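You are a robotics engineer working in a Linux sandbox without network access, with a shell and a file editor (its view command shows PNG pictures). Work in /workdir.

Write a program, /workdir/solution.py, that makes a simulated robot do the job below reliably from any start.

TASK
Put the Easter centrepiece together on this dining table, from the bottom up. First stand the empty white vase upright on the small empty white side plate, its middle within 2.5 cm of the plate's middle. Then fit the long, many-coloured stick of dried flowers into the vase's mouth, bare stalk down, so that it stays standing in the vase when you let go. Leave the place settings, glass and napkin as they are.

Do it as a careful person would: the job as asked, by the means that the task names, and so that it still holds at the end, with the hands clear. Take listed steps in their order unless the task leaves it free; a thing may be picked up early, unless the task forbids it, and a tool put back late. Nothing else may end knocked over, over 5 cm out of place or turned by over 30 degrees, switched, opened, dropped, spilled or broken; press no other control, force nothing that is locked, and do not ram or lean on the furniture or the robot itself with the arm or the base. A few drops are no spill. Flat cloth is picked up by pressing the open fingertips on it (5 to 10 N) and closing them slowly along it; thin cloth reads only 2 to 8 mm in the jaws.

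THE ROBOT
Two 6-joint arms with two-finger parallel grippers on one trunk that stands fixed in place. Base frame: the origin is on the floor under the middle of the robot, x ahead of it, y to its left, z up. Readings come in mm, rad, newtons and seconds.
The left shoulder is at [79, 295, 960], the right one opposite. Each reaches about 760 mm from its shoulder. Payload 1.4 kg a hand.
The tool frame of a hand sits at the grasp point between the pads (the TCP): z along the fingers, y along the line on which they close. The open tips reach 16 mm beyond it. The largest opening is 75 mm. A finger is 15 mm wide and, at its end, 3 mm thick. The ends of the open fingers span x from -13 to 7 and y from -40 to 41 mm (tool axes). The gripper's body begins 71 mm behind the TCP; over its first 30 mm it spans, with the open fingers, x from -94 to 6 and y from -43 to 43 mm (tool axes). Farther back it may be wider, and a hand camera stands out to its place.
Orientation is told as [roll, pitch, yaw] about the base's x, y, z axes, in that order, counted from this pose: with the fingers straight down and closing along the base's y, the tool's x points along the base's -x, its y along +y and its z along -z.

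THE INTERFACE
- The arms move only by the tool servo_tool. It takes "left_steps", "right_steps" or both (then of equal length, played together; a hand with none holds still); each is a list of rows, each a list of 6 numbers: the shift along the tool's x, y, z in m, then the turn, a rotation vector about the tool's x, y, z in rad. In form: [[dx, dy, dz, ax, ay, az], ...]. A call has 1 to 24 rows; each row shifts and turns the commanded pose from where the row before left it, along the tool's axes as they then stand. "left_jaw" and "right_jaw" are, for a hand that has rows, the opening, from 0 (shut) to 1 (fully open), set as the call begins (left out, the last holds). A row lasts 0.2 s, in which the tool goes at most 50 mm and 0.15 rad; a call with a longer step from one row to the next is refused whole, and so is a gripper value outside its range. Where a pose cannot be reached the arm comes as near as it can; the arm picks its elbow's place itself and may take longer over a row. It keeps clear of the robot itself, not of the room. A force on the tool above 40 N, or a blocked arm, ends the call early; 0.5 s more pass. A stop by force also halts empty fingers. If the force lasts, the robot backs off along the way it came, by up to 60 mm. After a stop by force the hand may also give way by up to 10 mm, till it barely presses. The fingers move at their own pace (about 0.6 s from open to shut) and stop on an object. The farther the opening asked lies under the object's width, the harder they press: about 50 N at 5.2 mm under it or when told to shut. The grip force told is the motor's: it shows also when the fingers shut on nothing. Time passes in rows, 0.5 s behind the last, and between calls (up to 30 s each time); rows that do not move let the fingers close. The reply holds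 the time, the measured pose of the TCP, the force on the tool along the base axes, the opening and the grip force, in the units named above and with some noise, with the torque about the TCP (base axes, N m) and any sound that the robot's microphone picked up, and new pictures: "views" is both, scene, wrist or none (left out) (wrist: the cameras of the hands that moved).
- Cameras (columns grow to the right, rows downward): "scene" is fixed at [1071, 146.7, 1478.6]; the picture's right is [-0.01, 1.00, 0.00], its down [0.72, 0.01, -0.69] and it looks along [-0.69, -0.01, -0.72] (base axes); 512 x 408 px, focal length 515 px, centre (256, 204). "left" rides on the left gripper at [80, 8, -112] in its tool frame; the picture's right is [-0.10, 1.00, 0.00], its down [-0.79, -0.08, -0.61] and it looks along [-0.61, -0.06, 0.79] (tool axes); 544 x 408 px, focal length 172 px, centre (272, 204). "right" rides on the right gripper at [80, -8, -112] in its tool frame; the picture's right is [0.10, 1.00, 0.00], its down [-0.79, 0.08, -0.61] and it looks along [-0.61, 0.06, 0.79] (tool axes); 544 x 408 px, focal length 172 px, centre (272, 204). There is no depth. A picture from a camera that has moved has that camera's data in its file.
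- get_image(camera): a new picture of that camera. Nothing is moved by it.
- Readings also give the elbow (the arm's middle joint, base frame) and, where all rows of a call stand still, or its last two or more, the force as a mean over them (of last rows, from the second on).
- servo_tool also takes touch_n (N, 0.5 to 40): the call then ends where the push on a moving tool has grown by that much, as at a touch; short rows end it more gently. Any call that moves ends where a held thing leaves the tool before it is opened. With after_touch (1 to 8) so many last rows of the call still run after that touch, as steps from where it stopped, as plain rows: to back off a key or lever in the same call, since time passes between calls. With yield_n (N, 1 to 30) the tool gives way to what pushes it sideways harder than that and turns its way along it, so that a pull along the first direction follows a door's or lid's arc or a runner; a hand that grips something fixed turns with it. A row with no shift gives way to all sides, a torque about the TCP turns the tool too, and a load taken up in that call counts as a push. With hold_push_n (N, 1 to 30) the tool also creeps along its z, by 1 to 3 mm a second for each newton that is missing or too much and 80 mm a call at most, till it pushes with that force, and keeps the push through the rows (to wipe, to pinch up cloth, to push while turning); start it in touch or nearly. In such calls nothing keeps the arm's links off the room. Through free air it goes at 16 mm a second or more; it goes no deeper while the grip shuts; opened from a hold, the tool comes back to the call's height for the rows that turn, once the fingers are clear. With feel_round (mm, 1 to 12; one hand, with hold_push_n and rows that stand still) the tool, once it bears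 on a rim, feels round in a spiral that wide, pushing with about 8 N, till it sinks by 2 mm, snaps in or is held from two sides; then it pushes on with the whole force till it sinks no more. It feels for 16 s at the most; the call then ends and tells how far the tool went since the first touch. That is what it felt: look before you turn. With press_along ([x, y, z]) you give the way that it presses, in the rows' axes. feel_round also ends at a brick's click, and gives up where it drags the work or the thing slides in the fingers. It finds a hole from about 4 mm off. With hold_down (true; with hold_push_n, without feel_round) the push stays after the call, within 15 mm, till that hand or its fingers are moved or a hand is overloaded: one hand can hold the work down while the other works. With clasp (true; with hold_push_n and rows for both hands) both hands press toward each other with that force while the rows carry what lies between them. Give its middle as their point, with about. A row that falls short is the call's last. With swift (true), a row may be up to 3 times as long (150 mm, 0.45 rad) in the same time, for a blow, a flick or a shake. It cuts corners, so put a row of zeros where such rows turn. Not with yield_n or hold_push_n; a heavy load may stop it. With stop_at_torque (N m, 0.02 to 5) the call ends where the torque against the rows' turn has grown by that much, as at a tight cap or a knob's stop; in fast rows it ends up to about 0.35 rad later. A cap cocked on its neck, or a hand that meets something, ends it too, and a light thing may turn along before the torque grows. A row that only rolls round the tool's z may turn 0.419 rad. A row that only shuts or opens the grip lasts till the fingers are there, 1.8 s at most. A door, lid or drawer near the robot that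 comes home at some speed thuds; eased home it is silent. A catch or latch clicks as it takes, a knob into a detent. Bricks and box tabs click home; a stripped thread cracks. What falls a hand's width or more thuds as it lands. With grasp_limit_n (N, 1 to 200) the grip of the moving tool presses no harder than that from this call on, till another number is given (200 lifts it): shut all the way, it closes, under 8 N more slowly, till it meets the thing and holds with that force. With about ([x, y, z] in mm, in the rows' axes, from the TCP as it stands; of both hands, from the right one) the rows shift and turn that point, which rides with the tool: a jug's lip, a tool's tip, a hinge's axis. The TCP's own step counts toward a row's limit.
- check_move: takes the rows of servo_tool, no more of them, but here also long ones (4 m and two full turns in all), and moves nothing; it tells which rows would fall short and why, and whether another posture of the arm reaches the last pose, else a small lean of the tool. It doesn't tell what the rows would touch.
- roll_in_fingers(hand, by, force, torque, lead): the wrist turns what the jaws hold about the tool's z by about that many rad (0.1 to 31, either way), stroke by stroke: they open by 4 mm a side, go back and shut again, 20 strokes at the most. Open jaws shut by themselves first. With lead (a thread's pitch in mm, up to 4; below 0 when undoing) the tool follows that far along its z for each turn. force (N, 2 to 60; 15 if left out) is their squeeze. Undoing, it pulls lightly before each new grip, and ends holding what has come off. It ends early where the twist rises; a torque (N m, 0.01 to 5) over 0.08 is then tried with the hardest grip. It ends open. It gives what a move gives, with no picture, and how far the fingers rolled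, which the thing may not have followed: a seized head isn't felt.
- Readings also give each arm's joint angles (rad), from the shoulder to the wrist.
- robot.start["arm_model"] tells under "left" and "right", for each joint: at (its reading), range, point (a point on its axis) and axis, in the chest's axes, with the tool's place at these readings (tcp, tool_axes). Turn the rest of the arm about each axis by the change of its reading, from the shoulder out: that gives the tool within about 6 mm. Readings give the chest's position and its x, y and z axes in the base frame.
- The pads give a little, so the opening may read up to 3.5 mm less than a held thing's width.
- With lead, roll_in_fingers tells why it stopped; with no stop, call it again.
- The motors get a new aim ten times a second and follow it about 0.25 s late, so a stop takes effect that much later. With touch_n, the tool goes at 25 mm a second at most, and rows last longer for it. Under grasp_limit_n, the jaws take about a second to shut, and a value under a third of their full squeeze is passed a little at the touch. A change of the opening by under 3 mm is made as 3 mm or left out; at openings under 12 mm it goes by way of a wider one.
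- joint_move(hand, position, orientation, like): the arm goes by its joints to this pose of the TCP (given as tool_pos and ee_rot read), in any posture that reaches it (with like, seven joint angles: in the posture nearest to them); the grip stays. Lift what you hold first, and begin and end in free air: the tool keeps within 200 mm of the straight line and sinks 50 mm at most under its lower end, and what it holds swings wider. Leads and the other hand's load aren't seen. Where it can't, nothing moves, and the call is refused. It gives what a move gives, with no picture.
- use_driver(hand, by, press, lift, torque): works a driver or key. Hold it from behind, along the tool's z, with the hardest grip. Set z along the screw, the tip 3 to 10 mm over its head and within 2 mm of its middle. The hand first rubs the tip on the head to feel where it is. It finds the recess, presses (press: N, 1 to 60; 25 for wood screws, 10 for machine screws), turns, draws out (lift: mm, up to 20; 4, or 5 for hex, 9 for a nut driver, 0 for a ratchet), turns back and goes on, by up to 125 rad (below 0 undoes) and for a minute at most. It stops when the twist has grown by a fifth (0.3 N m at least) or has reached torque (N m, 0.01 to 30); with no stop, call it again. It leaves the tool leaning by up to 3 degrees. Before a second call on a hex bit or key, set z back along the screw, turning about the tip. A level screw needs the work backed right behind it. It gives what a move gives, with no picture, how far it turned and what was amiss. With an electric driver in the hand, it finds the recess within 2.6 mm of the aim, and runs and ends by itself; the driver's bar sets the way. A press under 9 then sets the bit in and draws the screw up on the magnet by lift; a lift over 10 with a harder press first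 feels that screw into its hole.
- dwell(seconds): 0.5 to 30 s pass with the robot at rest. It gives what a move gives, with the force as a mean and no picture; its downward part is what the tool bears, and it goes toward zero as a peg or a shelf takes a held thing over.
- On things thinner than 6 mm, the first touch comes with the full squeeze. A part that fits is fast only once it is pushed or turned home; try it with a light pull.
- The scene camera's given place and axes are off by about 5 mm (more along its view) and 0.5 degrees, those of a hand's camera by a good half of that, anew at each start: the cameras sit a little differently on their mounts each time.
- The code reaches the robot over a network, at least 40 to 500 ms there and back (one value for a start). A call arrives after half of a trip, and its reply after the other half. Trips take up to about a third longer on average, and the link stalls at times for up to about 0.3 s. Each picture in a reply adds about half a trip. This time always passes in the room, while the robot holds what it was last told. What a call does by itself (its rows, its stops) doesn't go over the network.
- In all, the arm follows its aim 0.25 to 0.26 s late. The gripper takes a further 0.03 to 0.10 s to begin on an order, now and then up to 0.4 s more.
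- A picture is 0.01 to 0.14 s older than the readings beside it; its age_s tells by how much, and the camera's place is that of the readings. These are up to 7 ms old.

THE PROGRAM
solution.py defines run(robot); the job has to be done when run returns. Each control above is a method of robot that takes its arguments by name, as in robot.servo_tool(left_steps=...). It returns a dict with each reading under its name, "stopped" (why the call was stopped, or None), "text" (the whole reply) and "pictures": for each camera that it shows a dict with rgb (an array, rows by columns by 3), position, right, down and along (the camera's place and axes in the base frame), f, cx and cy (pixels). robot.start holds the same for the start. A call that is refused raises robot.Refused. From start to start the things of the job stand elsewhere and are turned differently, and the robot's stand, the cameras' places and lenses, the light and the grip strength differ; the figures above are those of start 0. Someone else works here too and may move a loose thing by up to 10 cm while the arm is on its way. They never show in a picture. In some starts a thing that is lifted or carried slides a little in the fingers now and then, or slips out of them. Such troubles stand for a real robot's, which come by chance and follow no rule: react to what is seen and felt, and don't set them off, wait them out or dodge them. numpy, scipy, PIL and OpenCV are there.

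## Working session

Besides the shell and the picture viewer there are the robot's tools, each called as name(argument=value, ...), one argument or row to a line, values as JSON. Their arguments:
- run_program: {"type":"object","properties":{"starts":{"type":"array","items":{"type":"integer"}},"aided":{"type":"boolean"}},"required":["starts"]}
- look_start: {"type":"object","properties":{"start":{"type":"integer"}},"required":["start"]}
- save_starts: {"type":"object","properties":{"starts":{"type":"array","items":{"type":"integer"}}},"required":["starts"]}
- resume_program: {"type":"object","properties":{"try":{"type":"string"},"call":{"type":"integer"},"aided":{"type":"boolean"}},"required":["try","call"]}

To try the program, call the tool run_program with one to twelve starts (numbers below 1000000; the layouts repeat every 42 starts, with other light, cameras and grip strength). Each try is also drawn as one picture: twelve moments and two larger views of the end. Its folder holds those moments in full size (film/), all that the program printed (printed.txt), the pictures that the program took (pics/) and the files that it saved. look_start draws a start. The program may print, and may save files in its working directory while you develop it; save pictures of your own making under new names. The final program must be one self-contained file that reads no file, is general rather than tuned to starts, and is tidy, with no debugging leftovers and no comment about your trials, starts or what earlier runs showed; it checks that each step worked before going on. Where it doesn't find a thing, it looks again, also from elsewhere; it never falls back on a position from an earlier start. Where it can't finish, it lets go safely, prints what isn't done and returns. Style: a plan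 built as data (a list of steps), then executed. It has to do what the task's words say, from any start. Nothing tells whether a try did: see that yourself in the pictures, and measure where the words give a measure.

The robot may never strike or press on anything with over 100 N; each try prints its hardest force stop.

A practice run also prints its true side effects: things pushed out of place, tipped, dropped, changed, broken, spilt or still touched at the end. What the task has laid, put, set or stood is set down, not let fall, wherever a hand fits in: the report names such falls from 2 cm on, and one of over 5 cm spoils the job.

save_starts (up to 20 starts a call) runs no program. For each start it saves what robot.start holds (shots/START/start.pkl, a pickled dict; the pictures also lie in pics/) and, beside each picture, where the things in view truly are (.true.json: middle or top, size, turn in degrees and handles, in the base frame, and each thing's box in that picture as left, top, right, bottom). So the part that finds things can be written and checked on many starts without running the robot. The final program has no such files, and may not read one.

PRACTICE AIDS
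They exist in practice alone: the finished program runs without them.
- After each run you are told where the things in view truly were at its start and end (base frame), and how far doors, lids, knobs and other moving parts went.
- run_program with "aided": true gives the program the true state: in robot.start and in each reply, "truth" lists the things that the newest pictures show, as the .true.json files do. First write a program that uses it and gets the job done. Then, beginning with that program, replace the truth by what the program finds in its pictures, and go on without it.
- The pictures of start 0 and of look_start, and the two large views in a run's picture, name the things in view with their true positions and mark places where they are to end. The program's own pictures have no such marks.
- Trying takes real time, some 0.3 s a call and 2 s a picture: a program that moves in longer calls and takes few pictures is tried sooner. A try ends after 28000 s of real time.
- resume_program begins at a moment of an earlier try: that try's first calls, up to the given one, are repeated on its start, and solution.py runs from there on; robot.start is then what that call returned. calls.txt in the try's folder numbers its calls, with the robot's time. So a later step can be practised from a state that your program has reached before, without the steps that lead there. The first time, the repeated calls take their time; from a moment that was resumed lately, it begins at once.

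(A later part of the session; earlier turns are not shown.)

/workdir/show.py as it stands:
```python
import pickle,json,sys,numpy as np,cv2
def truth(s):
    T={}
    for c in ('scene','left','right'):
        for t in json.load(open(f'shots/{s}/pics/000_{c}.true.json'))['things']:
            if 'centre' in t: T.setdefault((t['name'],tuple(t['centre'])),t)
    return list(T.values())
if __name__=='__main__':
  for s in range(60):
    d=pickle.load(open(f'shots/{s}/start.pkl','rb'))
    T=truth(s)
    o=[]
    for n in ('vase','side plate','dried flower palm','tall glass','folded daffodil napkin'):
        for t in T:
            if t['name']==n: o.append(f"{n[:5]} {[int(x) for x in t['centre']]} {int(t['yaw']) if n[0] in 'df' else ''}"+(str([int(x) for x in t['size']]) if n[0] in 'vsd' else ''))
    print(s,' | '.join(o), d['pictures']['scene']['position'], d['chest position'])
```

View /workdir/start0/pics/000_scene.png

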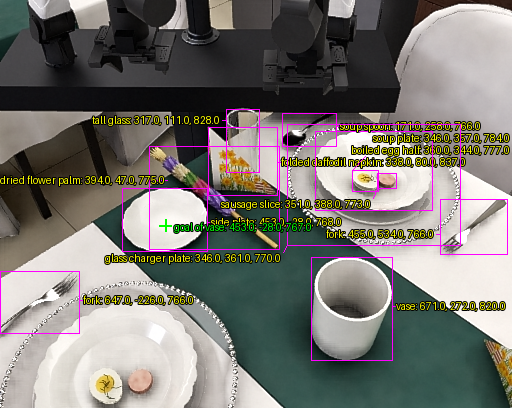

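```bash
cd /workdir && cat solution.py && ls runs && for r in runs/*; do echo "== $r"; ls $r; cat $r/printed.txt | cut -c1-220 | head -40; done
```

```text
import sys; sys.path.insert(0,'/workdir')
from devlib import *
from core import *
def T(h,n):
    return [(t['centre'],t['yaw'],t['tilt'],t['foot_top_z']) for t in h.last['truth'] if t['name']==n and 'centre' in t]
def run(robot):
    L=H(robot,'left')
    for f in (1.5,2,3,4,4,2,4.5,2,5,2):
        r=L.go(L.p,jaw=0,still=8,grasp_limit_n=f,tag=f'grip {f}')
        if f<3.5:
            L.go(L.p+[0,0,50],step=25,views='wrist',tag='lift');print(T(L,'dried flower palm'))
            L.go(L.p-[0,0,50],step=15)
        L.go(L.p,jaw=0.7,still=3)
004_start0
005_start0
006_start0
007_start0
008_start0
== runs/004_start0
calls.txt
film
film.png
log.pkl
pics
printed.txt
solution.py
a t=1.3 cmd[ 400.  260. 1000.] err[-3.3 -1.   1.1] rot[ 0.1 -0.1  0.2] F[-6.9, 0.0, -3.2] w=74.9 g=0.2 stop=None
clock: 1.3
left_tool_pos: [396.7, 259.0, 1001.1]
left_ee_rot: [0.002, -0.002, 0.003]
left_contact_force: [-6.9, 0.0, -3.2]
left_wrist_torque: [0.06, -0.07, 0.05]
left_width: 74.9
left_finger_force: 0.2
left_joint angles: [0.108, 0.447, 0.0, 1.192, 1.501, 1.573, 0.112]
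left_elbow: [193.2, 285.9, 1198.1]
right_tool_pos: [267.9, -57.6, 978.4]
right_ee_rot: [0.0, -0.009, 0.003]
right_contact_force: [0.4, -0.7, 1.1]
right_wrist_torque: [0.04, 0.04, 0.0]
right_width: 74.9
right_finger_force: 0.1
right_joint angles: [0.77, 0.291, 0.0, 1.496, 1.347, 1.576, 0.766]
right_elbow: [129.1, -233.0, 1212.9]
left joints allow a turn about the tool's z of: [2.269, -1.92]
chest position: [0.1, 0.1, 960.0]
chest axes: [[1.0, 0.0, 0.0], [0.0, 1.0, 0.0], [0.0, 0.0, 1.0]]
still t=2.3 cmd[ 400.  260. 1000.] err[-2.8 -0.7  1.3] rot[ 0.1 -0.2  0.3] F[-5.9, 0.2, -2.1] w=74.9 g=0.1 stop=None
still t=3.4 cmd[ 400.  260. 1000.] err[-2.8 -0.7  1.3] rot[ 0.1 -0.2  0.3] F[-5.7, 0.9, -1.5] w=74.9 g=0.1 stop=None
still t=4.3 cmd[ 400.  260. 1000.] err[-2.8 -0.7  1.3] rot[ 0.1 -0.2  0.3] F[-4.9, 0.3, -1.8] w=74.9 g=0.0 stop=None
side t=8.0 cmd[400. 330. 930.] err[-0.3 -0.8 -1.9] rot[ 0.1  0.5 -0.3] F[5.7, 0.8, 0.5] w=74.9 g=0.1 stop=None
shut t=10.5 cmd[400. 330. 930.] err[-0.3 -1.2 -2.2] rot[ 0.1  0.6 -0.3] F[1.1, -0.1, -0.3] w=0.0 g=38.4 stop=None
front t=14.6 cmd[400. 330. 930.] err[-0.9  1.8 -1.5] rot[0.2 0.7 0.7] F[2.4, 0.3, 0.2] w=0.0 g=38.6 stop=None
pre1 t=17.1 cmd[ 560.  280. 1000.] err[-5.   0.6  2. ] rot[ 0.2  0.5 -0. ] F[-7.9, 1.1, -2.7] w=74.9 g=0.0 stop=None
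pre2 t=19.1 cmd[660. 230. 960.] err[-1.5  0.7  4.2] rot[ 0.1 -0.4 -0.2] F[-13.4, 2.6, -4.1] w=74.9 g=0.0 stop=None
pre3 t=20.6 cmd[665. 223. 910.] err[1.5 0.6 8.5] rot[-0.1 -0.5 -0.2] F[-0.6, -0.2, 2.2] w=37.8 g=0.0 stop=None
still t=21.9 cmd[665. 223. 910.] err[1.5 0.7 8.7] rot[-0.1 -0.5 -0.2] F[0.4, 0.1, 1.5] w=37.8 g=0.1 stop=None
still t=22.9 cmd[665. 223. 910.] err[1.5 0.7 8.7] rot[-0.1 -0.5 -0.2] F[-0.2, 0.0, 0.9] w=37.8 g=0.0 stop=None
up t=24.5 cmd[ 600.  230. 1000.] err[ 4.   2.3 -4.7] rot[-0.  -0.  -0.2] F[8.7, -0.9, 2.1] w=74.9 g=0.1 stop=None
over t=27.0 cmd[ 450.   70. 1000.] err[12.5 13.9  2. ] rot[-1.  -3.7  2.5] F[-6.1, 4.0, -3.0] w=74.9 g=0.2 stop=None
[{'name': 'vase', 'centre': [671.0, 272.0, 820.0], 'size': [104.0, 104.0, 120.0], 'yaw': 140.0, 'tilt': 0, 'foot_top_z': [760.0, 880.0]}, {'name': 'side plate', 'centre': [453.0, -28.0, 768.0], 'size': [152.0, 152.0, 17.
{'stopped': None, 'text': 'left hand would fall short: row 1, 2 (row 1: joint 4 at its end (1 is at the shoulder); short by 96.0 mm and 0.0 rad; no clear posture reaches the last pose from here)', 'left hand would fall s
== runs/005_start0
calls.txt
film
film.png
log.pkl
pics
printed.txt
solution.py
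 t=2.8 cmd[ 250. -330. 1000.] err[-0.2 -1.8  0.1] rot[-0.4  0.5 -0.1] F[4.5, 0.6, 2.5] w=74.9 g=0.1 stop=None
a t=5.4 cmd[ 520.  200. 1020.] err[-0.5 -2.4  0.5] rot[-0.5  0.3  0.1] F[-0.6, 0.4, 0.5] w=74.9 g=0.1 stop=None
side t=9.4 cmd[ 560.   20. 1000.] err[0.  2.6 2.8] rot[-0.3  0.6  0.5] F[-6.1, 2.2, 1.3] w=74.9 g=0.0 stop=None
side shut t=12.0 cmd[ 560.   20. 1000.] err[0.1 2.3 1.3] rot[0.  0.2 0.3] F[-3.6, 0.4, 0.5] w=7.4 g=0.0 stop=None
back shut t=15.9 cmd[ 560.   20. 1000.] err[-1.6 -1.9  5.2] rot[-0.  -0.6 -0.2] F[-0.2, -0.4, 0.5] w=7.4 g=0.0 stop=None
back t=18.8 cmd[ 560.   20. 1000.] err[-1.7 -2.2  5.4] rot[ 0.  -0.7 -0.2] F[-1.4, 0.0, 0.2] w=74.9 g=0.1 stop=None
pre1 t=22.9 cmd[ 560.  220. 1000.] err[ 0.3  3.  -9. ] rot[-0.   1.   0.3] F[5.3, -0.8, -0.3] w=37.8 g=0.1 stop=None
pre3 t=24.8 cmd[655. 223. 910.] err[-3.7 -3.   4.2] rot[0.1 0.1 0.2] F[-12.3, 2.0, -1.6] w=37.8 g=0.1 stop=None
in t=27.1 cmd[668. 223. 860.] err[-1.2 -2.4  8.1] rot[-0.  -0.3  0.1] F[-8.4, 1.2, 1.7] w=37.8 g=0.0 stop=None
grip t=29.6 cmd[668. 223. 860.] err[-0.2  1.4  8.8] rot[ 0.5 -0.5  0.3] F[-4.1, 0.1, 2.1] w=8.2 g=49.6 stop=None
lift t=32.3 cmd[668. 223. 910.] err[-16.9   0.7 -28.4] rot[ 0.2  5.2 -0.1] F[-7.0, 1.5, -5.7] w=7.8 g=50.0 stop=None
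carry t=35.2 cmd[608. 163. 910.] err[-14.2   1.  -34.1] rot[ 0.4  6.  -0.4] F[6.3, -1.7, -4.1] w=7.8 g=50.4 stop=None
[{'name': 'vase', 'centre': [590.0, 211.0, 824.0], 'size': [104.0, 104.0, 120.0], 'yaw': 143.0, 'tilt': 6, 'foot_top_z': [757.0, 892.0]}]
down t=36.9 cmd[608. 163. 850.] err[-13.1   1.5  23.6] rot[ 0.1  5.7 -0.4] F[-2.7, 0.1, -0.9] w=7.8 g=49.9 stop=stopped in row 3 (left hand): the force on the tool changed by as much as was asked; the commanded pose now 
clock: 36.9
left_tool_pos: [594.9, 164.5, 873.6]
left_ee_rot: [-0.004, -0.686, -0.056]
left_contact_force: [-2.7, 0.1, -0.9]
left_wrist_torque: [-0.02, -0.19, 0.05]
left_width: 7.8
left_finger_force: 49.9
left_joint angles: [0.276, 0.717, 0.0, 1.381, 0.37, 1.705, 0.171]
left_elbow: [245.8, 246.9, 1159.1]
right_tool_pos: [249.8, -331.7, 1000.0]
right_ee_rot: [-0.006, -0.164, -0.002]
right_contact_force: [-0.4, 1.1, 0.2]
right_wrist_torque: [0.01, 0.0, -0.01]
right_width: 74.9
right_finger_force: 0.0
right_joint angles: [-0.148, -0.284, 0.0, 1.974, 1.288, 1.553, -0.145]
right_elbow: [7.0, -292.1, 1212.9]
left joints allow a turn about the tool's z of: [2.269, -1.92]
chest position: [0.1, 0.1, 960.0]
chest axes: [[1.0, 0.0, 0.0], [0.0, 1.0, 0.0], [0.0, 0.0, 1.0]]
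stopped in row 3 (left hand): the force on the tool changed by as much as was asked; the commanded pose now lies on the row's line, as far along as the tool got
still t=38.8 cmd[594.9 164.5 873.6] err[0.  0.1 0. ] rot[0. 0. 0.] F[-2.1, 1.1, -0.6] w=7.8 g=50.0 stop=None
open t=41.3 cmd[594.9 164.5 873.6] err[-0.1 -0.4 -0.1] rot[0. 0. 0.] F[-0.6, 0.0, -0.5] w=37.8 g=0.0 stop=None
up t=43.4 cmd[579.9 164.5 943.6] err[ 0.2  1.9 -9.8] rot[ 0.3  1.  -0.2] F[1.2, 0.5, -1.6] w=37.8 g=0.1 stop=None
== runs/006_start0
calls.txt
film
film.png
log.pkl
pics
printed.txt
solution.py
 t=2.8 cmd[ 250. -330. 1000.] err[-0.2 -1.8  0.1] rot[-0.4  0.5 -0.1] F[4.5, 0.6, 2.5] w=74.9 g=0.1 stop=None
pre1 t=5.4 cmd[ 560.  320. 1000.] err[-5.6 -2.4  0.2] rot[-0.1  0.6  0.5] F[-8.2, -1.4, -3.2] w=37.8 g=0.1 stop=None
pre3 t=7.2 cmd[660. 321. 910.] err[-3.7 -0.3  2.1] rot[-0.1  0.2  0.2] F[-13.3, 0.2, -1.7] w=37.8 g=0.0 stop=None
in t=9.4 cmd[672. 321. 858.] err[-0.2  0.7  8.6] rot[-0.1 -0.3  0.2] F[0.0, -0.6, 1.6] w=37.8 g=0.1 stop=None
 fix t=10.4 cmd[672.2 320.3 853.4] err[0.2 1.3 8.6] rot[-0.2 -0.3  0.3] F[-1.1, -0.2, 1.7] w=37.8 g=0.1 stop=None
    off [0.4 0.6 0. ]
    q [0.05, 0.91, 1.13, 0.31, -0.07, -0.07] dq [0.14, -0.79, -0.35, 0.78, -0.0, 0.28]
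grip t=12.6 cmd[672.2 320.3 853.4] err[ 0.1 -1.4  8.8] rot[-0.5 -0.3 -0.3] F[-4.0, 0.2, 1.6] w=11.3 g=50.1 stop=None
lift t=15.6 cmd[672.2 320.3 963.4] err[-12.5   2.1 -25.2] rot[0.4 4.4 0.2] F[-14.1, -0.7, -7.6] w=10.9 g=50.4 stop=None
    q [0.05, 0.91, 0.79, 0.74, -0.06, -0.08] dq [0.09, 0.64, 2.3, 1.5, 0.52, -0.31]
still t=16.7 cmd[672.2 320.3 963.4] err[-13.    1.8 -25. ] rot[0.4 4.6 0.2] F[-8.6, 0.3, -6.4] w=10.9 g=49.5 stop=None
dn3 t=17.7 cmd[672.2 320.3 960.4] err[-12.9   1.7 -22. ] rot[0.4 4.6 0.2] F[2.5, -0.7, -2.1] w=10.9 g=50.4 stop=None
dn10 t=18.7 cmd[672.2 320.3 950.4] err[-14.7   0.9 -27.4] rot[0.3 5.3 0.1] F[3.8, 0.1, -2.7] w=10.9 g=50.1 stop=None
    q [0.05, 0.91, 0.85, 0.7, -0.06, -0.08] dq [-0.02, 1.28, 1.21, 2.81, 0.55, -0.28]
dn20 t=19.8 cmd[672.2 320.3 930.4] err[-14.5   1.4 -28.5] rot[0.3 5.3 0.1] F[8.3, 1.0, -2.0] w=10.9 g=50.4 stop=None
    q [0.05, 0.91, 0.93, 0.62, -0.06, -0.08] dq [0.03, 1.67, 0.74, 2.89, 0.51, -0.32]
{'name': 'vase', 'centre': [646.0, 278.0, 858.0], 'size': [104.0, 104.0, 120.0], 'yaw': 133.0, 'tilt': 5, 'foot_top_z': [791.0, 924.0]}
carry t=22.9 cmd[612.2 200.3 960.4] err[-10.6   8.5 -35.3] rot[1.9 5.5 1.2] F[4.9, -0.3, -5.0] w=10.9 g=49.7 stop=None
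    q [-0.08, 0.62, 1.39, 0.4, -0.38, -0.35] dq [0.28, 2.41, 0.91, 2.42, 1.66, -0.36]
over t=27.0 cmd[497.4  -7.3 944. ] err[ -8.9  13.  -26.7] rot[3.7 3.3 1.1] F[-8.3, 3.8, -6.4] w=10.9 g=50.4 stop=None
    q [-0.49, 0.53, 1.56, 0.34, -0.46, -0.44] dq [0.2, 1.02, 1.77, 2.14, 1.85, -0.6]
hover fix t=28.4 cmd[506.3 -20.3 925.7] err[ -9.5  10.9 -21.8] rot[3.  2.8 0.6] F[-5.8, 4.1, -5.2] w=10.9 g=50.2 stop=None
    off [-0.6 -2.1  4.9]
hover fix t=29.4 cmd[506.9 -18.2 920.8] err[ -9.2   9.8 -17.8] rot[2.5 2.3 0.3] F[-1.4, 0.4, -3.2] w=10.9 g=50.3 stop=None
    off [ 0.3 -1.1  4. ]
hover fix t=30.4 cmd[506.6 -17.1 916.8] err[ -8.5  10.5 -18.5] rot[2.7 2.3 0.5] F[-1.3, 0.9, -1.2] w=10.9 g=49.9 stop=None
    off [ 0.7  0.7 -0.7]
    q [-0.52, 0.62, 1.47, 0.37, -0.42, -0.46] dq [0.14, 0.38, 1.73, 1.47, 1.15, -0.58]
 t=31.4 cmd[506.6 -17.1 916.8] err[ -8.8  10.  -18.2] rot[2.7 2.3 0.4] F[-1.1, 1.6, -2.5] w=10.9 g=50.1 stop=None
{'name': 'vase', 'centre': [456.0, -19.0, 853.0], 'size': [104.0, 104.0, 120.0], 'yaw': 71.0, 'tilt': 1, 'foot_top_z': [792.0, 915.0]}
down t=33.0 cmd[506.6 -17.1 906.8] err[ -8.2   9.7 -15.4] rot[2.7 2.3 0.4] F[-3.5, 2.9, -3.2] w=10.9 g=50.4 stop=None
      [ 1.  -0.1 22.4]
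down t=34.2 cmd[506.6 -17.1 896.8] err[ -9.1   9.5 -13.9] rot[2.8 2.4 0.4] F[1.7, 0.0, -0.9] w=10.9 g=50.1 stop=None
      [ 0.1 -0.3 13.9]
down t=35.4 cmd[506.6 -17.1 886.8] err[ -7.7   8.5 -11.5] rot[2.5 2.  0.4] F[1.5, -0.5, -0.8] w=10.9 g=49.7 stop=None
      [ 1.5 -1.3  6.3]
down t=36.6 cmd[506.6 -17.1 876.8] err[-6.7  6.3 -3.6] rot[1.8 1.4 0.2] F[0.0, 0.3, 1.1] w=10.9 g=50.1 stop=None
      [ 2.5 -3.5  4.2]
down t=37.8 cmd[506.6 -17.1 866.8] err[-7.5  2.2  4.5] rot[ 0.7  1.3 -0.3] F[0.3, 0.6, 3.4] w=10.9 g=50.1 stop=None
      [ 1.7 -7.6  2.3]
== runs/007_start0
calls.txt
film
film.png
pics
printed.txt
solution.py
grip 4 t=61.8 cmd[314.8 -33.6 783.3] err[ 0.8  1.3 -1.8] rot[ 0.3 -0.  -0.4] F[-0.5, 0.5, 0.7] w=26.1 g=5.1 stop=None
[([394.0, 47.0, 776.0], [358.0, 32.0, 31.0], -135.0, 0, [760.0, 791.0])]
lift t=63.7 cmd[314.8 -33.6 823.3] err[ -1.2   5.  -13.9] rot[ 1.7  0.6 -0.5] F[-1.3, 1.2, -2.1] w=26.1 g=4.5 stop=None
[([392.0, 50.0, 803.0], [358.0, 32.0, 31.0], -135.0, 2, [786.0, 821.0])]
down t=65.6 cmd[314.8 -33.6 783.3] err[ 0.9  0.6 -0.4] rot[ 0.1 -0.  -0.4] F[-0.6, 0.4, 2.1] w=26.1 g=4.0 stop=None
 t=67.5 cmd[314.8 -33.6 783.3] err[ 0.   1.4 -1.7] rot[ 0.2 -0.1 -0.5] F[0.2, -0.4, 1.5] w=52.3 g=0.1 stop=None
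grip 6 t=72.2 cmd[314.8 -33.6 783.3] err[ 0.1  1.4 -1.8] rot[ 0.3 -0.2 -0.5] F[-0.7, 2.5, 2.0] w=20.3 g=7.0 stop=None
[([394.0, 47.0, 776.0], [358.0, 32.0, 31.0], -135.0, 0, [760.0, 791.0])]
lift t=74.1 cmd[314.8 -33.6 823.3] err[ -1.3   4.9 -13.4] rot[ 1.6  0.4 -0.5] F[1.4, 0.6, -2.5] w=20.3 g=6.4 stop=None
[([392.0, 50.0, 804.0], [358.0, 32.0, 31.0], -135.0, 2, [786.0, 822.0])]
down t=76.1 cmd[314.8 -33.6 783.3] err[ 0.4  1.1 -0.4] rot[ 0.3 -0.2 -0.4] F[0.8, -1.2, -0.1] w=20.3 g=6.2 stop=None
 t=77.9 cmd[314.8 -33.6 783.3] err[ 0.5  1.4 -0.5] rot[ 0.3 -0.2 -0.4] F[-0.2, 0.3, 0.9] w=52.3 g=0.0 stop=None
grip 8 t=82.3 cmd[314.8 -33.6 783.3] err[ 0.   2.  -1.1] rot[ 0.3 -0.2 -0.4] F[-1.3, 2.1, 1.2] w=19.9 g=6.8 stop=None
[([394.0, 47.0, 776.0], [358.0, 32.0, 31.0], -135.0, 0, [760.0, 791.0])]
lift t=84.2 cmd[314.8 -33.6 823.3] err[ -1.2   4.9 -12.8] rot[ 1.8  0.5 -0.4] F[0.9, 0.3, -2.2] w=19.9 g=6.6 stop=None
[([393.0, 50.0, 804.0], [358.0, 32.0, 31.0], -135.0, 2, [786.0, 822.0])]
down t=86.1 cmd[314.8 -33.6 783.3] err[0.8 0.5 0.6] rot[ 0.3 -0.2 -0.4] F[0.2, -1.1, 0.9] w=19.9 g=7.7 stop=None
 t=88.0 cmd[314.8 -33.6 783.3] err[ 0.7 -0.1  0.3] rot[ 0.1 -0.2 -0.4] F[-0.2, 0.1, 1.9] w=53.0 g=0.0 stop=None
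grip 10 t=92.4 cmd[314.8 -33.6 783.3] err[ 0.4  1.3 -1.7] rot[ 0.3 -0.2 -0.4] F[-0.4, 0.3, 0.5] w=20.3 g=7.2 stop=None
[([394.0, 45.0, 776.0], [358.0, 32.0, 31.0], -136.0, 0, [760.0, 791.0])]
lift t=94.3 cmd[314.8 -33.6 823.3] err[ -0.8   5.3 -13.3] rot[ 1.5  0.5 -0.4] F[0.8, -0.4, -2.1] w=20.3 g=6.6 stop=None
[([393.0, 49.0, 804.0], [358.0, 32.0, 31.0], -136.0, 2, [787.0, 821.0])]
down t=96.2 cmd[314.8 -33.6 783.3] err[ 0.   1.4 -0.8] rot[ 0.1 -0.2 -0.3] F[-0.1, -0.5, 0.3] w=20.3 g=7.3 stop=None
 t=98.0 cmd[314.8 -33.6 783.3] err[ 0.1  1.6 -0.7] rot[ 0.2 -0.1 -0.3] F[-0.9, 0.7, 0.8] w=52.3 g=0.1 stop=None
grip 13 t=102.4 cmd[314.8 -33.6 783.3] err[-0.6  2.2 -1.8] rot[ 0.5 -0.2 -0.4] F[-1.3, 3.5, 1.1] w=19.5 g=9.3 stop=None
[([394.0, 46.0, 776.0], [358.0, 32.0, 31.0], -136.0, 0, [760.0, 791.0])]
lift t=104.4 cmd[314.8 -33.6 823.3] err[ -0.8   4.8 -13.4] rot[ 1.8  0.5 -0.5] F[0.3, -2.3, -1.6] w=19.5 g=8.8 stop=None
[([393.0, 48.0, 804.0], [358.0, 32.0, 31.0], -136.0, 2, [787.0, 821.0])]
down t=106.3 cmd[314.8 -33.6 783.3] err[ 0.3  0.4 -0.2] rot[ 0.4 -0.2 -0.4] F[-1.0, 3.2, 1.5] w=19.5 g=9.9 stop=None
 t=108.1 cmd[314.8 -33.6 783.3] err[0.9 0.9 0.1] rot[ 0.3 -0.2 -0.2] F[-0.1, 0.4, 1.3] w=52.3 g=0.0 stop=None
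grip 16 t=113.0 cmd[314.8 -33.6 783.3] err[-0.2  0.6 -1.5] rot[ 0.2 -0.3 -0.4] F[2.3, -4.1, 0.5] w=17.2 g=14.4 stop=None
[([395.0, 45.0, 776.0], [358.0, 32.0, 31.0], -136.0, 0, [760.0, 791.0])]
 t=115.2 cmd[314.8 -33.6 783.3] err[-0.4  2.8 -1.2] rot[ 0.6  0.1 -0.3] F[-0.1, 1.3, 1.1] w=52.6 g=0.0 stop=None
grip 20 t=119.9 cmd[314.8 -33.6 783.3] err[-0.2  1.7 -1.6] rot[ 0.6 -0.1 -0.4] F[-1.5, 3.7, 1.6] w=13.7 g=16.1 stop=None
[([394.0, 46.0, 776.0], [358.0, 32.0, 31.0], -136.0, 0, [760.0, 791.0])]
 t=122.0 cmd[314.8 -33.6 783.3] err[-0.1  1.8 -1.6] rot[ 0.6 -0.1 -0.4] F[-1.4, 3.8, 0.4] w=52.3 g=0.1 stop=None
grip 25 t=126.0 cmd[314.8 -33.6 783.3] err[ 0.2  2.1 -1.3] rot[ 0.6 -0.2 -0.4] F[-1.2, 3.5, 2.0] w=10.9 g=23.8 stop=None
[([394.0, 46.0, 775.0], [358.0, 32.0, 31.0], -136.0, 2, [759.0, 792.0])]
 t=129.0 cmd[314.8 -33.6 783.3] err[ 0.2  1.9 -1.2] rot[ 0.5 -0.2 -0.4] F[0.3, -0.9, 0.6] w=52.6 g=0.0 stop=None
grip 30 t=132.8 cmd[314.8 -33.6 783.3] err[ 0.5  2.  -1. ] rot[ 0.6 -0.3 -0.3] F[-0.6, -1.0, -0.1] w=10.9 g=27.8 stop=None
== runs/008_start0
calls.txt
film
film.png
pics
printed.txt
solution.py
grip 1.5 t=61.8 cmd[314.8 -33.6 783.3] err[ 0.6  1.2 -1.8] rot[ 0.3 -0.  -0.4] F[-0.4, 0.3, 0.6] w=29.2 g=1.9 stop=None
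lift t=63.0 cmd[314.8 -33.6 833.3] err[ -0.6   3.9 -13.4] rot[ 1.5  0.6 -0.5] F[0.3, -0.4, -2.8] w=29.2 g=0.4 stop=None
[([392.0, 47.0, 794.0], -135.0, 10, [748.0, 841.0])]
 t=64.8 cmd[314.8 -33.6 783.3] err[0.6 0.5 0.1] rot[ 0.  -0.1 -0.4] F[0.3, -1.5, 2.1] w=29.2 g=0.8 stop=None
 t=66.6 cmd[314.8 -33.6 783.3] err[ 0.3  1.3 -1.4] rot[ 0.3 -0.  -0.4] F[-0.4, 0.7, 1.1] w=52.3 g=0.1 stop=None
grip 2 t=70.8 cmd[314.8 -33.6 783.3] err[ 1.2  1.5 -1.7] rot[ 0.3 -0.2 -0.4] F[0.5, -1.1, 1.0] w=28.9 g=2.1 stop=None
lift t=72.0 cmd[314.8 -33.6 833.3] err[ -1.3   5.  -12.3] rot[ 1.7  0.4 -0.5] F[1.5, -0.5, -2.7] w=28.9 g=1.7 stop=None
[([392.0, 48.0, 795.0], -135.0, 10, [748.0, 843.0])]
 t=73.8 cmd[314.8 -33.6 783.3] err[1.4 0.4 1.3] rot[ 0.2 -0.2 -0.4] F[-1.8, 4.6, 2.4] w=28.9 g=1.8 stop=None
 t=75.6 cmd[314.8 -33.6 783.3] err[1.5 1.4 0.5] rot[ 0.2 -0.2 -0.3] F[0.1, -1.0, 0.8] w=53.0 g=0.0 stop=None
grip 3 t=79.6 cmd[314.8 -33.6 783.3] err[ 0.2  2.5 -1.1] rot[ 0.6 -0.1 -0.5] F[-1.3, 2.8, 1.3] w=26.1 g=4.2 stop=None
lift t=80.8 cmd[314.8 -33.6 833.3] err[ -0.5   4.8 -13. ] rot[ 1.8  0.5 -0.5] F[0.6, 0.8, -2.6] w=26.1 g=4.2 stop=None
[([394.0, 48.0, 814.0], -136.0, 1, [796.0, 831.0])]
 t=82.6 cmd[314.8 -33.6 783.3] err[1.4 0.5 1.3] rot[ 0.2 -0.3 -0.4] F[-0.8, 1.2, 1.4] w=26.1 g=5.3 stop=None
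 t=84.4 cmd[314.8 -33.6 783.3] err[1.4 1.2 0.8] rot[ 0.3 -0.2 -0.4] F[-1.1, 1.4, 1.9] w=52.3 g=0.0 stop=None
grip 4 t=88.4 cmd[314.8 -33.6 783.3] err[ 0.9  1.4 -1.8] rot[ 0.3 -0.2 -0.5] F[-0.6, 0.4, 0.8] w=25.4 g=6.3 stop=None
 t=90.2 cmd[314.8 -33.6 783.3] err[ 1.   1.4 -1.8] rot[ 0.3 -0.2 -0.5] F[0.0, 0.5, 1.6] w=52.3 g=0.1 stop=None
grip 4 t=94.3 cmd[314.8 -33.6 783.3] err[ 1.   1.5 -1.7] rot[ 0.4 -0.2 -0.5] F[-0.9, 1.0, 1.9] w=25.4 g=5.5 stop=None
 t=96.1 cmd[314.8 -33.6 783.3] err[ 0.8  1.5 -1.7] rot[ 0.4 -0.2 -0.5] F[-2.2, 3.1, 1.2] w=52.3 g=0.1 stop=None
grip 2 t=100.3 cmd[314.8 -33.6 783.3] err[ 0.7  1.6 -1.7] rot[ 0.4 -0.2 -0.5] F[-0.2, 0.8, 0.2] w=28.9 g=1.9 stop=None
lift t=103.5 cmd[314.8 -33.6 833.3] err[ 0.6  3.8 -8.4] rot[ 1.6  0.4 -0.4] F[-0.7, 0.2, 0.4] w=0.0 g=0.1 stop=stopped in row 2 (left hand): the held thing left the tool; the commanded pose is now the measured one
[([378.0, 57.0, 774.0], -137.0, 64, [753.0, 795.0])]
 t=105.3 cmd[314.8 -33.6 783.3] err[ 0.8  2.1 -2. ] rot[ 0.8  0.1 -0.4] F[-1.5, 2.1, 3.4] w=0.0 g=0.1 stop=None
 t=107.3 cmd[314.8 -33.6 783.3] err[-5.5  9.8 -0.9] rot[ 2.9  1.  -0.2] F[-1.7, 1.2, 3.5] w=52.3 g=0.0 stop=None
grip 4.5 t=113.1 cmd[314.8 -33.6 783.3] err[ 0.1  2.2 -2. ] rot[ 1.1 -0.4 -0.6] F[-0.7, -0.3, 1.8] w=0.0 g=38.1 stop=None
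 t=115.1 cmd[314.8 -33.6 783.3] err[-5.6  8.9 -0.7] rot[ 2.9  1.  -0.5] F[-2.1, 2.0, 3.3] w=52.3 g=0.1 stop=None
grip 2 t=120.6 cmd[314.8 -33.6 783.3] err[-0.2  2.  -2.1] rot[ 1.1 -0.3 -0.7] F[-2.5, 3.5, 2.4] w=0.0 g=39.0 stop=None
lift t=121.8 cmd[314.8 -33.6 833.3] err[  0.6   5.6 -14.5] rot[ 2.5  0.3 -0.5] F[0.5, -4.9, -2.2] w=0.0 g=38.6 stop=None
[([370.0, 70.0, 774.0], -151.0, 64, [753.0, 795.0])]
 t=123.5 cmd[314.8 -33.6 783.3] err[ 1.6  2.  -1.9] rot[ 1.2 -0.2 -0.4] F[1.1, -2.1, 1.8] w=0.0 g=38.6 stop=None
 t=125.5 cmd[314.8 -33.6 783.3] err[-6.  11.1 -0.5] rot[ 3.6  1.2 -0.5] F[-0.6, -1.8, 3.5] w=52.6 g=0.1 stop=None
grip 5 t=131.0 cmd[314.8 -33.6 783.3] err[-0.6  3.7 -2. ] rot[ 1.7 -0.2 -0.7] F[-2.2, 4.2, 1.0] w=0.0 g=38.6 stop=None
 t=133.4 cmd[314.8 -33.6 783.3] err[-3.1  7.2 -0.6] rot[ 2.6  0.3 -0.7] F[-0.6, -1.9, 0.2] w=52.3 g=0.0 stop=None
grip 2 t=139.0 cmd[314.8 -33.6 783.3] err[-1.1  3.1 -1.4] rot[ 1.6 -0.4 -0.8] F[-0.1, -1.6, 0.0] w=0.0 g=22.4 stop=None
lift t=140.2 cmd[314.8 -33.6 833.3] err[  0.    5.7 -13.6] rot[ 2.4  0.4 -0.5] F[-0.6, 2.2, -0.9] w=0.0 g=22.4 stop=None
[([370.0, 70.0, 774.0], -151.0, 64, [753.0, 795.0])]
 t=142.0 cmd[314.8 -33.6 783.3] err[ 1.3  1.8 -2.3] rot[ 1.  -0.3 -0.5] F[-1.1, 0.0, 2.0] w=0.0 g=22.2 stop=None
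 t=144.0 cmd[314.8 -33.6 783.3] err[-6.6 11.5 -0.5] rot[ 3.6  1.2 -0.6] F[-2.4, 0.0, 3.9] w=52.3 g=0.0 stop=None
```

```bash
cd /workdir && python3 show.py | cut -c1-260; python3 -c "
import pickle
d=pickle.load(open('shots/0/start.pkl','rb'))
for k,v in d.items():
    if k=='pictures':
        print({c:{kk:(vv if kk!='rgb' else vv.shape) for kk,vv in p.items()} for c,p in v.items()})
    else: print(k,str(v)[:300])
"
```

```text
0 vase [671, 272, 820] [104, 104, 120] | side  [453, -28, 768] [152, 152, 17] | dried [394, 47, 775] -135[358, 32, 31] | tall  [317, 111, 828]  | folde [338, 80, 837] -133 [1071.   146.7 1478.6] [0.1, 0.1, 960.0]
1 vase [643, 187, 820] [104, 104, 120] | side  [488, -64, 768] [152, 152, 17] | dried [429, 12, 775] -135[358, 32, 31] | tall  [352, 76, 828]  | folde [374, 45, 837] -133 [1027.6 -314.8 1321.4] [0.1, 0.1, 960.0]
2 vase [691, 288, 820] [104, 104, 120] | side  [488, 7, 768] [152, 152, 17] | dried [429, 82, 775] -135[358, 32, 31] | tall  [352, 146, 828]  | folde [374, 115, 837] -133 [ 758.4 -508.1 1341.9] [-0.1, -0.0, 960.1]
3 vase [731, 263, 820] [104, 104, 120] | side  [523, -28, 768] [152, 152, 17] | dried [464, 47, 775] -135[358, 32, 31] | tall  [387, 111, 828]  | folde [409, 80, 837] -133 [ 713.1 -345.4 1581.8] [0.0, 0.1, 960.1]
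4 vase [705, 214, 820] [104, 104, 120] | side  [488, -64, 768] [152, 152, 17] | dried [429, 12, 775] -135[358, 32, 31] | tall  [352, 76, 828]  | folde [374, 45, 837] -133 [ 401.9 -810.9 1688.4] [0.1, -0.2, 960.0]
5 vase [655, 260, 820] [104, 104, 120] | side  [488, 7, 768] [152, 152, 17] | dried [429, 82, 775] -135[358, 32, 31] | tall  [352, 146, 828]  | folde [374, 115, 837] -133 [ 987.5 -550.9 1614.8] [-0.0, -0.1, 960.0]
6 vase [726, 18, 820] [104, 104, 120] | side  [350, -40, 768] [152, 152, 17] | dried [362, 55, 775] -180[358, 32, 31] | tall  [352, 155, 828]  | folde [346, 117, 837] -178 [1076.1  185.9 1432. ] [0.2, 0.1, 959.9]
7 vase [654, 189, 820] [104, 104, 120] | side  [488, -64, 768] [152, 152, 17] | dried [429, 12, 775] -135[358, 32, 31] | tall  [352, 76, 828]  | folde [374, 45, 837] -133 [ 330.  -494.2 1484.4] [0.1, 0.0, 960.0]
8 vase [644, 186, 820] [104, 104, 120] | side  [488, -64, 768] [152, 152, 17] | dried [429, 12, 775] -135[358, 32, 31] | tall  [352, 76, 828]  | folde [374, 45, 837] -133 [ 917.8  -30.7 1560.1] [0.1, -0.2, 959.9]
9 vase [724, 187, 820] [104, 104, 120] | side  [559, -64, 768] [152, 152, 17] | dried [500, 12, 775] -135[358, 32, 31] | tall  [423, 76, 828]  | folde [444, 45, 837] -133 [ 913.   354.6 1555.2] [-0.1, 0.1, 959.9]
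10 vase [699, 237, 820] [104, 104, 120] | side  [523, -28, 768] [152, 152, 17] | dried [464, 47, 775] -135[358, 32, 31] | tall  [387, 111, 828]  | folde [409, 80, 837] -133 [ 698.2 -309.3 1590.1] [-0.1, -0.0, 960.0]
11 vase [731, 199, 820] [104, 104, 120] | side  [559, -64, 768] [152, 152, 17] | dried [500, 12, 775] -135[358, 32, 31] | tall  [423, 76, 828]  | folde [444, 45, 837] -133 [ 715.3 -497.3 1450.3] [0.1, -0.0, 960.1]
12 vase [687, 223, 820] [104, 104, 120] | side  [488, -64, 768] [152, 152, 17] | dried [429, 12, 775] -135[358, 32, 31] | tall  [352, 76, 828]  | folde [374, 45, 837] -133 [ 780.5 -366.4 1481.9] [-0.2, -0.1, 960.0]
13 vase [668, 177, 820] [104, 104, 120] | side  [488, -64, 768] [152, 152, 17] | dried [429, 12, 775] -135[358, 32, 31] | tall  [352, 76, 828]  | folde [374, 45, 837] -133 [ 611.4 -546.1 1418.8] [-0.1, 0.2, 959.8]
14 vase [680, 192, 820] [104, 104, 120] | side  [488, -64, 768] [152, 152, 17] | dried [429, 12, 775] -135[358, 32, 31] | tall  [352, 76, 828]  | folde [374, 45, 837] -133 [ 607.5 -539.2 1442.1] [0.1, -0.1, 960.0]
15 vase [647, 196, 820] [104, 104, 120] | side  [488, -64, 768] [152, 152, 17] | dried [429, 12, 775] -135[358, 32, 31] | tall  [352, 76, 828]  | folde [374, 45, 837] -133 [1060.   224.4 1396.6] [0.1, 0.1, 960.0]
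16 vase [695, 237, 820] [104, 104, 120] | side  [488, -64, 768] [152, 152, 17] | dried [429, 12, 775] -135[358, 32, 31] | tall  [352, 76, 828]  | folde [374, 45, 837] -133 [ 406.  -408.8 1580. ] [0.1, -0.1, 960.1]
17 vase [633, 170, 820] [104, 104, 120] | side  [488, -64, 768] [152, 152, 17] | dried [429, 12, 775] -135[358, 32, 31] | tall  [352, 76, 828]  | folde [374, 45, 837] -133 [ 992.6 -256.9 1398.3] [0.2, 0.0, 960.1]
18 vase [626, 211, 820] [104, 104, 120] | side  [453, -28, 768] [152, 152, 17] | dried [394, 47, 775] -135[358, 32, 31] | tall  [317, 111, 828]  | folde [338, 80, 837] -133 [ 492.5 -391.8 1564.1] [0.1, -0.0, 960.0]
19 vase [641, 248, 820] [104, 104, 120] | side  [488, 7, 768] [152, 152, 17] | dried [429, 82, 775] -135[358, 32, 31] | tall  [352, 146, 828]  | folde [374, 115, 837] -133 [ 521.7 -537.9 1364.2] [-0.1, 0.1, 960.1]
20 vase [668, 204, 820] [104, 104, 120] | side  [488, -64, 768] [152, 152, 17] | dried [429, 12, 775] -135[358, 32, 31] | tall  [352, 76, 828]  | folde [374, 45, 837] -133 [1109.1 -500.9 1698.6] [0.1, 0.1, 960.1]
21 vase [646, 177, 820] [104, 104, 120] | side  [488, -64, 768] [152, 152, 17] | dried [429, 12, 775] -135[358, 32, 31] | tall  [352, 76, 828]  | folde [374, 45, 837] -133 [ 820.9 -469.1 1373.8] [-0.1, 0.1, 960.2]
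22 vase [598, 199, 820] [104, 104, 120] | side  [453, -28, 768] [152, 152, 17] | dried [394, 47, 775] -135[358, 32, 31] | tall  [317, 111, 828]  | folde [338, 80, 837] -133 [ 671.8 -531.9 1361.5] [-0.1, -0.1, 960.1]
23 vase [584, 202, 820] [104, 104, 120] | side  [453, -28, 768] [152, 152, 17] | dried [394, 47, 775] -135[358, 32, 31] | tall  [317, 111, 828]  | folde [338, 80, 837] -133 [ 903.2 -177.9 1478.2] [-0.1, -0.1, 959.9]
24 vase [646, 250, 820] [104, 104, 120] | side  [453, -28, 768] [152, 152, 17] | dried [394, 47, 775] -135[358, 32, 31] | tall  [317, 111, 828]  | folde [338, 80, 837] -133 [ 763.1 -455.8 1428.8] [0.0, -0.0, 960.1]
25 vase [635, 163, 820] [104, 104, 120] | side  [488, -64, 768] [152, 152, 17] | dried [429, 12, 775] -135[358, 32, 31] | tall  [352, 76, 828]  | folde [374, 45, 837] -133 [ 658.8 -455.1 1484.2] [-0.1, -0.0, 960.1]
26 vase [709, 291, 820] [104, 104, 120] | side  [488, 7, 768] [152, 152, 17] | dried [429, 82, 775] -135[358, 32, 31] | tall  [352, 146, 828]  | folde [374, 115, 837] -133 [ 471.7 -782.6 1656.7] [-0.0, -0.1, 959.9]
27 vase [631, 179, 820] [104, 104, 120] | side  [488, -64, 768] [152, 152, 17] | dried [429, 12, 775] -135[358, 32, 31] | tall  [352, 76, 828]  | folde [374, 45, 837] -133 [ 851.2   11.1 1586.7] [0.1, 0.1, 960.0]
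28 vase [612, 217, 820] [104, 104, 120] | side  [453, -28, 768] [152, 152, 17] | dried [394, 47, 775] -135[358, 32, 31] | tall  [317, 111, 828]  | folde [338, 80, 837] -133 [ 586.7 -471.1 1464.5] [-0.2, 0.2, 959.9]
29 vase [622, 233, 820] [104, 104, 120] | side  [453, -28, 768] [152, 152, 17] | dried [394, 47, 775] -135[358, 32, 31] | tall  [317, 111, 828]  | folde [338, 80, 837] -133 [ 851.1 -273.1 1512.9] [-0.0, 0.1, 960.0]
30 vase [781, 228, 820] [104, 104, 120] | side  [559, -64, 768] [152, 152, 17] | dried [500, 12, 775] -135[358, 32, 31] | tall  [423, 76, 828]  | folde [444, 45, 837] -133 [ 754.7 -540.2 1405.7] [-0.0, 0.0, 959.9]
31 vase [703, 216, 820] [104, 104, 120] | side  [488, -64, 768] [152, 152, 17] | dried [429, 12, 775] -135[358, 32, 31] | tall  [352, 76, 828]  | folde [374, 45, 837] -133 [1349.  -431.2 1499.4] [0.0, 0.1, 960.0]
32 vase [684, 273, 820] [104, 104, 120] | side  [488, 7, 768] [152, 152, 17] | dried [429, 82, 775] -135[358, 32, 31] | tall  [352, 146, 828]  | folde [374, 115, 837] -133 [ 945.9  324.7 1553.8] [-0.1, -0.1, 959.9]
33 vase [654, 186, 820] [104, 104, 120] | side  [488, -64, 768] [152, 152, 17] | dried [429, 12, 775] -135[358, 32, 31] | tall  [352, 76, 828]  | folde [374, 45, 837] -133 [ 558.8  643.  1591.8] [-0.1, -0.1, 960.1]
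34 vase [609, 216, 820] [104, 104, 120] | side  [453, -28, 768] [152, 152, 17] | dried [394, 47, 775] -135[358, 32, 31] | tall  [317, 111, 828]  | folde [338, 80, 837] -133 [ 864.  -438.2 1334.2] [-0.0, 0.1, 960.0]
35 vase [635, 243, 820] [104, 104, 120] | side  [453, -28, 768] [152, 152, 17] | dried [394, 47, 775] -135[358, 32, 31] | tall  [317, 111, 828]  | folde [338, 80, 837] -133 [ 923.3 -212.4 1483.9] [0.1, 0.0, 960.1]
36 vase [723, 175, 820] [104, 104, 120] | side  [559, -64, 768] [152, 152, 17] | dried [500, 12, 775] -135[358, 32, 31] | tall  [423, 76, 828]  | folde [444, 45, 837] -133 [ 678.9 -402.4 1544.5] [0.1, -0.0, 960.0]
37 vase [675, 267, 820] [104, 104, 120] | side  [453, -28, 768] [152, 152, 17] | dried [394, 47, 775] -135[358, 32, 31] | tall  [317, 111, 828]  | folde [338, 80, 837] -133 [ 512.4 -541.6 1431.3] [-0.0, -0.0, 960.2]
38 vase [646, 164, 820] [104, 104, 120] | side  [488, -64, 768] [152, 152, 17] | dried [429, 12, 775] -135[358, 32, 31] | tall  [352, 76, 828]  | folde [374, 45, 837] -133 [ 881.8 -243.1 1517.5] [0.1, -0.0, 960.0]
39 vase [680, 203, 820] [104, 104, 120] | side  [523, -28, 768] [152, 152, 17] | dried [464, 47, 775] -135[358, 32, 31] | tall  [387, 111, 828]  | folde [409, 80, 837] -133 [ 181.4 -534.1 1315.5] [0.1, 0.2, 960.0]
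40 vase [716, 166, 820] [104, 104, 120] | side  [559, -64, 768] [152, 152, 17] | dried [500, 12, 775] -135[358, 32, 31] | tall  [423, 76, 828]  | folde [444, 45, 837] -133 [ 537.  -428.2 1540. ] [-0.1, -0.0, 959.8]
41 vase [716, 181, 820] [104, 104, 120] | side  [559, -64, 768] [152, 152, 17] | dried [500, 12, 775] -135[358, 32, 31] | tall  [423, 76, 828]  | folde [444, 45, 837] -133 [ 389.1 -358.8 1612.4] [0.0, 0.0, 960.0]
42 vase [671, 272, 820] [104, 104, 120] | side  [453, -28, 768] [152, 152, 17] | dried [394, 47, 775] -135[358, 32, 31] | tall  [317, 111, 828]  | folde [338, 80, 837] -133 [ 505.6 -599.8 1347.1] [-0.1, -0.0, 959.9]
43 vase [643, 187, 820] [104, 104, 120] | side  [488, -64, 768] [152, 152, 17] | dried [429, 12, 775] -135[358, 32, 31] | tall  [352, 76, 828]  | folde [374, 45, 837] -133 [ 850.3 -550.2 1807.3] [0.1, -0.1, 960.0]
44 vase [691, 288, 820] [104, 104, 120] | side  [488, 7, 768] [152, 152, 17] | dried [429, 82, 775] -135[358, 32, 31] | tall  [352, 146, 828]  | folde [374, 115, 837] -133 [ 498.3 -465.6 1492.5] [0.0, -0.0, 960.1]
45 vase [731, 263, 820] [104, 104, 120] | side  [523, -28, 768] [152, 152, 17] | dried [464, 47, 775] -135[358, 32, 31] | tall  [387, 111, 828]  | folde [409, 80, 837] -133 [ 618.1 -453.3 1512.9] [0.2, 0.1, 959.8]
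46 vase [705, 214, 820] [104, 104, 120] | side  [488, -64, 768] [152, 152, 17] | dried [429, 12, 775] -135[358, 32, 31] | tall  [352, 76, 828]  | folde [374, 45, 837] -133 [ 954.  301. 1570.] [0.1, 0.2, 960.0]
47 vase [655, 260, 820] [104, 104, 120] | side  [488, 7, 768] [152, 152, 17] | dried [429, 82, 775] -135[358, 32, 31] | tall  [352, 146, 828]  | folde [374, 115, 837] -133 [ 409.5 -530.8 1382.8] [-0.0, 0.1, 960.0]
48 vase [726, 18, 820] [104, 104, 120] | side  [350, -40, 768] [152, 152, 17] | dried [362, 55, 775] -180[358, 32, 31] | tall  [353, 155, 828]  | folde [346, 117, 837] -178 [1026.2  -60.7 1509.1] [0.0, 0.0, 959.9]
49 vase [654, 189, 820] [104, 104, 120] | side  [488, -64, 768] [152, 152, 17] | dried [429, 12, 775] -135[358, 32, 31] | tall  [352, 76, 828]  | folde [374, 45, 837] -133 [ 455.2 -517.5 1487. ] [0.0, -0.0, 960.0]
50 vase [644, 186, 820] [104, 104, 120] | side  [488, -64, 768] [152, 152, 17] | dried [429, 12, 775] -135[358, 32, 31] | tall  [352, 76, 828]  | folde [374, 45, 837] -133 [ 534.9 -577.4 1386.9] [-0.1, -0.0, 959.7]
51 vase [724, 187, 820] [104, 104, 120] | side  [559, -64, 768] [152, 152, 17] | dried [500, 12, 775] -135[358, 32, 31] | tall  [423, 76, 828]  | folde [444, 45, 837] -133 [ 954.1 -475.6 1798.8] [-0.0, -0.1, 960.1]
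52 vase [699, 237, 820] [104, 104, 120] | side  [523, -28, 768] [152, 152, 17] | dried [464, 47, 775] -135[358, 32, 31] | tall  [387, 111, 828]  | folde [409, 80, 837] -133 [ 290.4 -510.1 1414. ] [0.1, -0.1, 960.1]
53 vase [731, 199, 820] [104, 104, 120] | side  [559, -64, 768] [152, 152, 17] | dried [500, 12, 775] -135[358, 32, 31] | tall  [423, 76, 828]  | folde [444, 45, 837] -133 [ 980.1  301.2 1582.9] [0.1, 0.1, 960.1]
54 vase [687, 223, 820] [104, 104, 120] | side  [488, -64, 768] [152, 152, 17] | dried [429, 12, 775] -135[358, 32, 31] | tall  [352, 76, 828]  | folde [374, 45, 837] -133 [ 999.3 -180.8 1422.5] [-0.0, -0.1, 960.2]
55 vase [668, 177, 820] [104, 104, 120] | side  [488, -64, 768] [152, 152, 17] | dried [429, 12, 775] -135[358, 32, 31] | tall  [352, 76, 828]  | folde [374, 45, 837] -133 [ 656.9 -372.4 1538.9] [0.0, -0.1, 960.0]
56 vase [680, 192, 820] [104, 104, 120] | side  [488, -64, 768] [152, 152, 17] | dried [429, 12, 775] -135[358, 32, 31] | tall  [352, 76, 828]  | folde [374, 45, 837] -133 [ 800.6 -470.3 1410.9] [-0.1, 0.1, 959.8]
57 vase [647, 196, 820] [104, 104, 120] | side  [488, -64, 768] [152, 152, 17] | dried [429, 12, 775] -135[358, 32, 31] | tall  [352, 76, 828]  | folde [374, 45, 837] -133 [ 853.7 -365.2 1472.7] [-0.1, -0.2, 960.0]
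58 vase [695, 237, 820] [104, 104, 120] | side  [488, -64, 768] [152, 152, 17] | dried [429, 12, 775] -135[358, 32, 31] | tall  [352, 76, 828]  | folde [374, 45, 837] -133 [ 884.1 -453.7 1380.3] [0.0, 0.1, 960.0]
59 vase [633, 170, 820] [104, 104, 120] | side  [488, -64, 768] [152, 152, 17] | dried [429, 12, 775] -135[358, 32, 31] | tall  [352, 76, 828]  | folde [374, 45, 837] -133 [ 638.1 -713.5 1736.5] [0.1, -0.1, 960.0]
stopped None
text clock: 0.0
left_tool_pos: [335.1, 210.7, 977.9]
left_ee_rot: [0.005, -0.005, 0.0]
left_contact_force: [-0.3, 0.9, 0.1]
left_wrist_torque: [-0.02, -0.05, -0.01]
left_width: 74.9
left_finger_force: 0.0
left_joint angles: [0.276, 0.222, 0.0, 1.587, 1.33, 1.576, 0.276]
left_elbow: [134.9, 278.8, 1218.1]
clock 0.0
left_tool_pos [335.1, 210.7, 977.9]
left_ee_rot [0.005, -0.005, 0.0]
left_contact_force [-0.3, 0.9, 0.1]
left_wrist_torque [-0.02, -0.05, -0.01]
left_width 74.9
left_finger_force 0.0
left_joint angles [0.276, 0.222, 0.0, 1.587, 1.33, 1.576, 0.276]
left_elbow [134.9, 278.8, 1218.1]
right_tool_pos [267.8, -57.6, 978.4]
right_ee_rot [0.002, -0.009, 0.003]
right_contact_force [0.2, 0.4, 0.9]
right_wrist_torque [-0.04, -0.02, 0.0]
right_width 74.9
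right_finger_force 0.1
right_joint angles [0.77, 0.291, 0.0, 1.496, 1.347, 1.576, 0.766]
right_elbow [129.1, -233.0, 1212.9]
chest position [0.1, 0.1, 960.0]
chest axes [[1.0, 0.0, 0.0], [0.0, 1.0, 0.0], [0.0, 0.0, 1.0]]
{'scene': {'position': array([1071. ,  146.7, 1478.6]), 'right': array([-0.014 ,  0.9999,  0.    ]), 'down': array([ 0.7242,  0.0101, -0.6895]), 'along': array([-0.6895, -0.0096, -0.7242]), 'f': 515.4, 'cx': 256.0, 'cy': 204.0, 'age_s': 0.107, 'rgb': (408, 512, 3)}, 'right': {'position': array([ 186.5,  -64.8, 1089.2]), 'right': array([-1.004e-01,  9.949e-01,  3.000e-04]), 'down': array([0.7805, 0.0786, 0.6203]), 'along': array([ 0.6171,  0.0625, -0.7844]), 'f': 172.0, 'cx': 272.0, 'cy': 204.0, 'age_s': 0.03, 'rgb': (408, 544, 3)}, 'left': {'position': array([ 253.6,  216.3, 1089.1]), 'right': array([0.098 , 0.9952, 0.006 ]), 'down': array([ 0.783 , -0.0808,  0.6168]), 'along': array([ 0.6143, -0.0559, -0.7871]), 'f': 172.0, 'cx': 272.0, 'cy': 204.0, 'age_s': 0.042, 'rgb': (408, 544, 3)}}
arm_model {'left': {'at': [0.27594, 0.22201, 0.0, 1.58581, 1.33064, 1.57673, 0.27576], 'range': [[-2.58309, 3.01942], [-1.53589, 2.05949], [0.0, 0.0], [0.03491, 3.05433], [-1.53589, 1.53589], [0.03491, 3.10669], [-2.05949, 2.05949]], 'point': [[60.0, 300.0, -40.9], [79.2, 294.5, 0.0], [79.2, 294.5, 0.0], [135
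```

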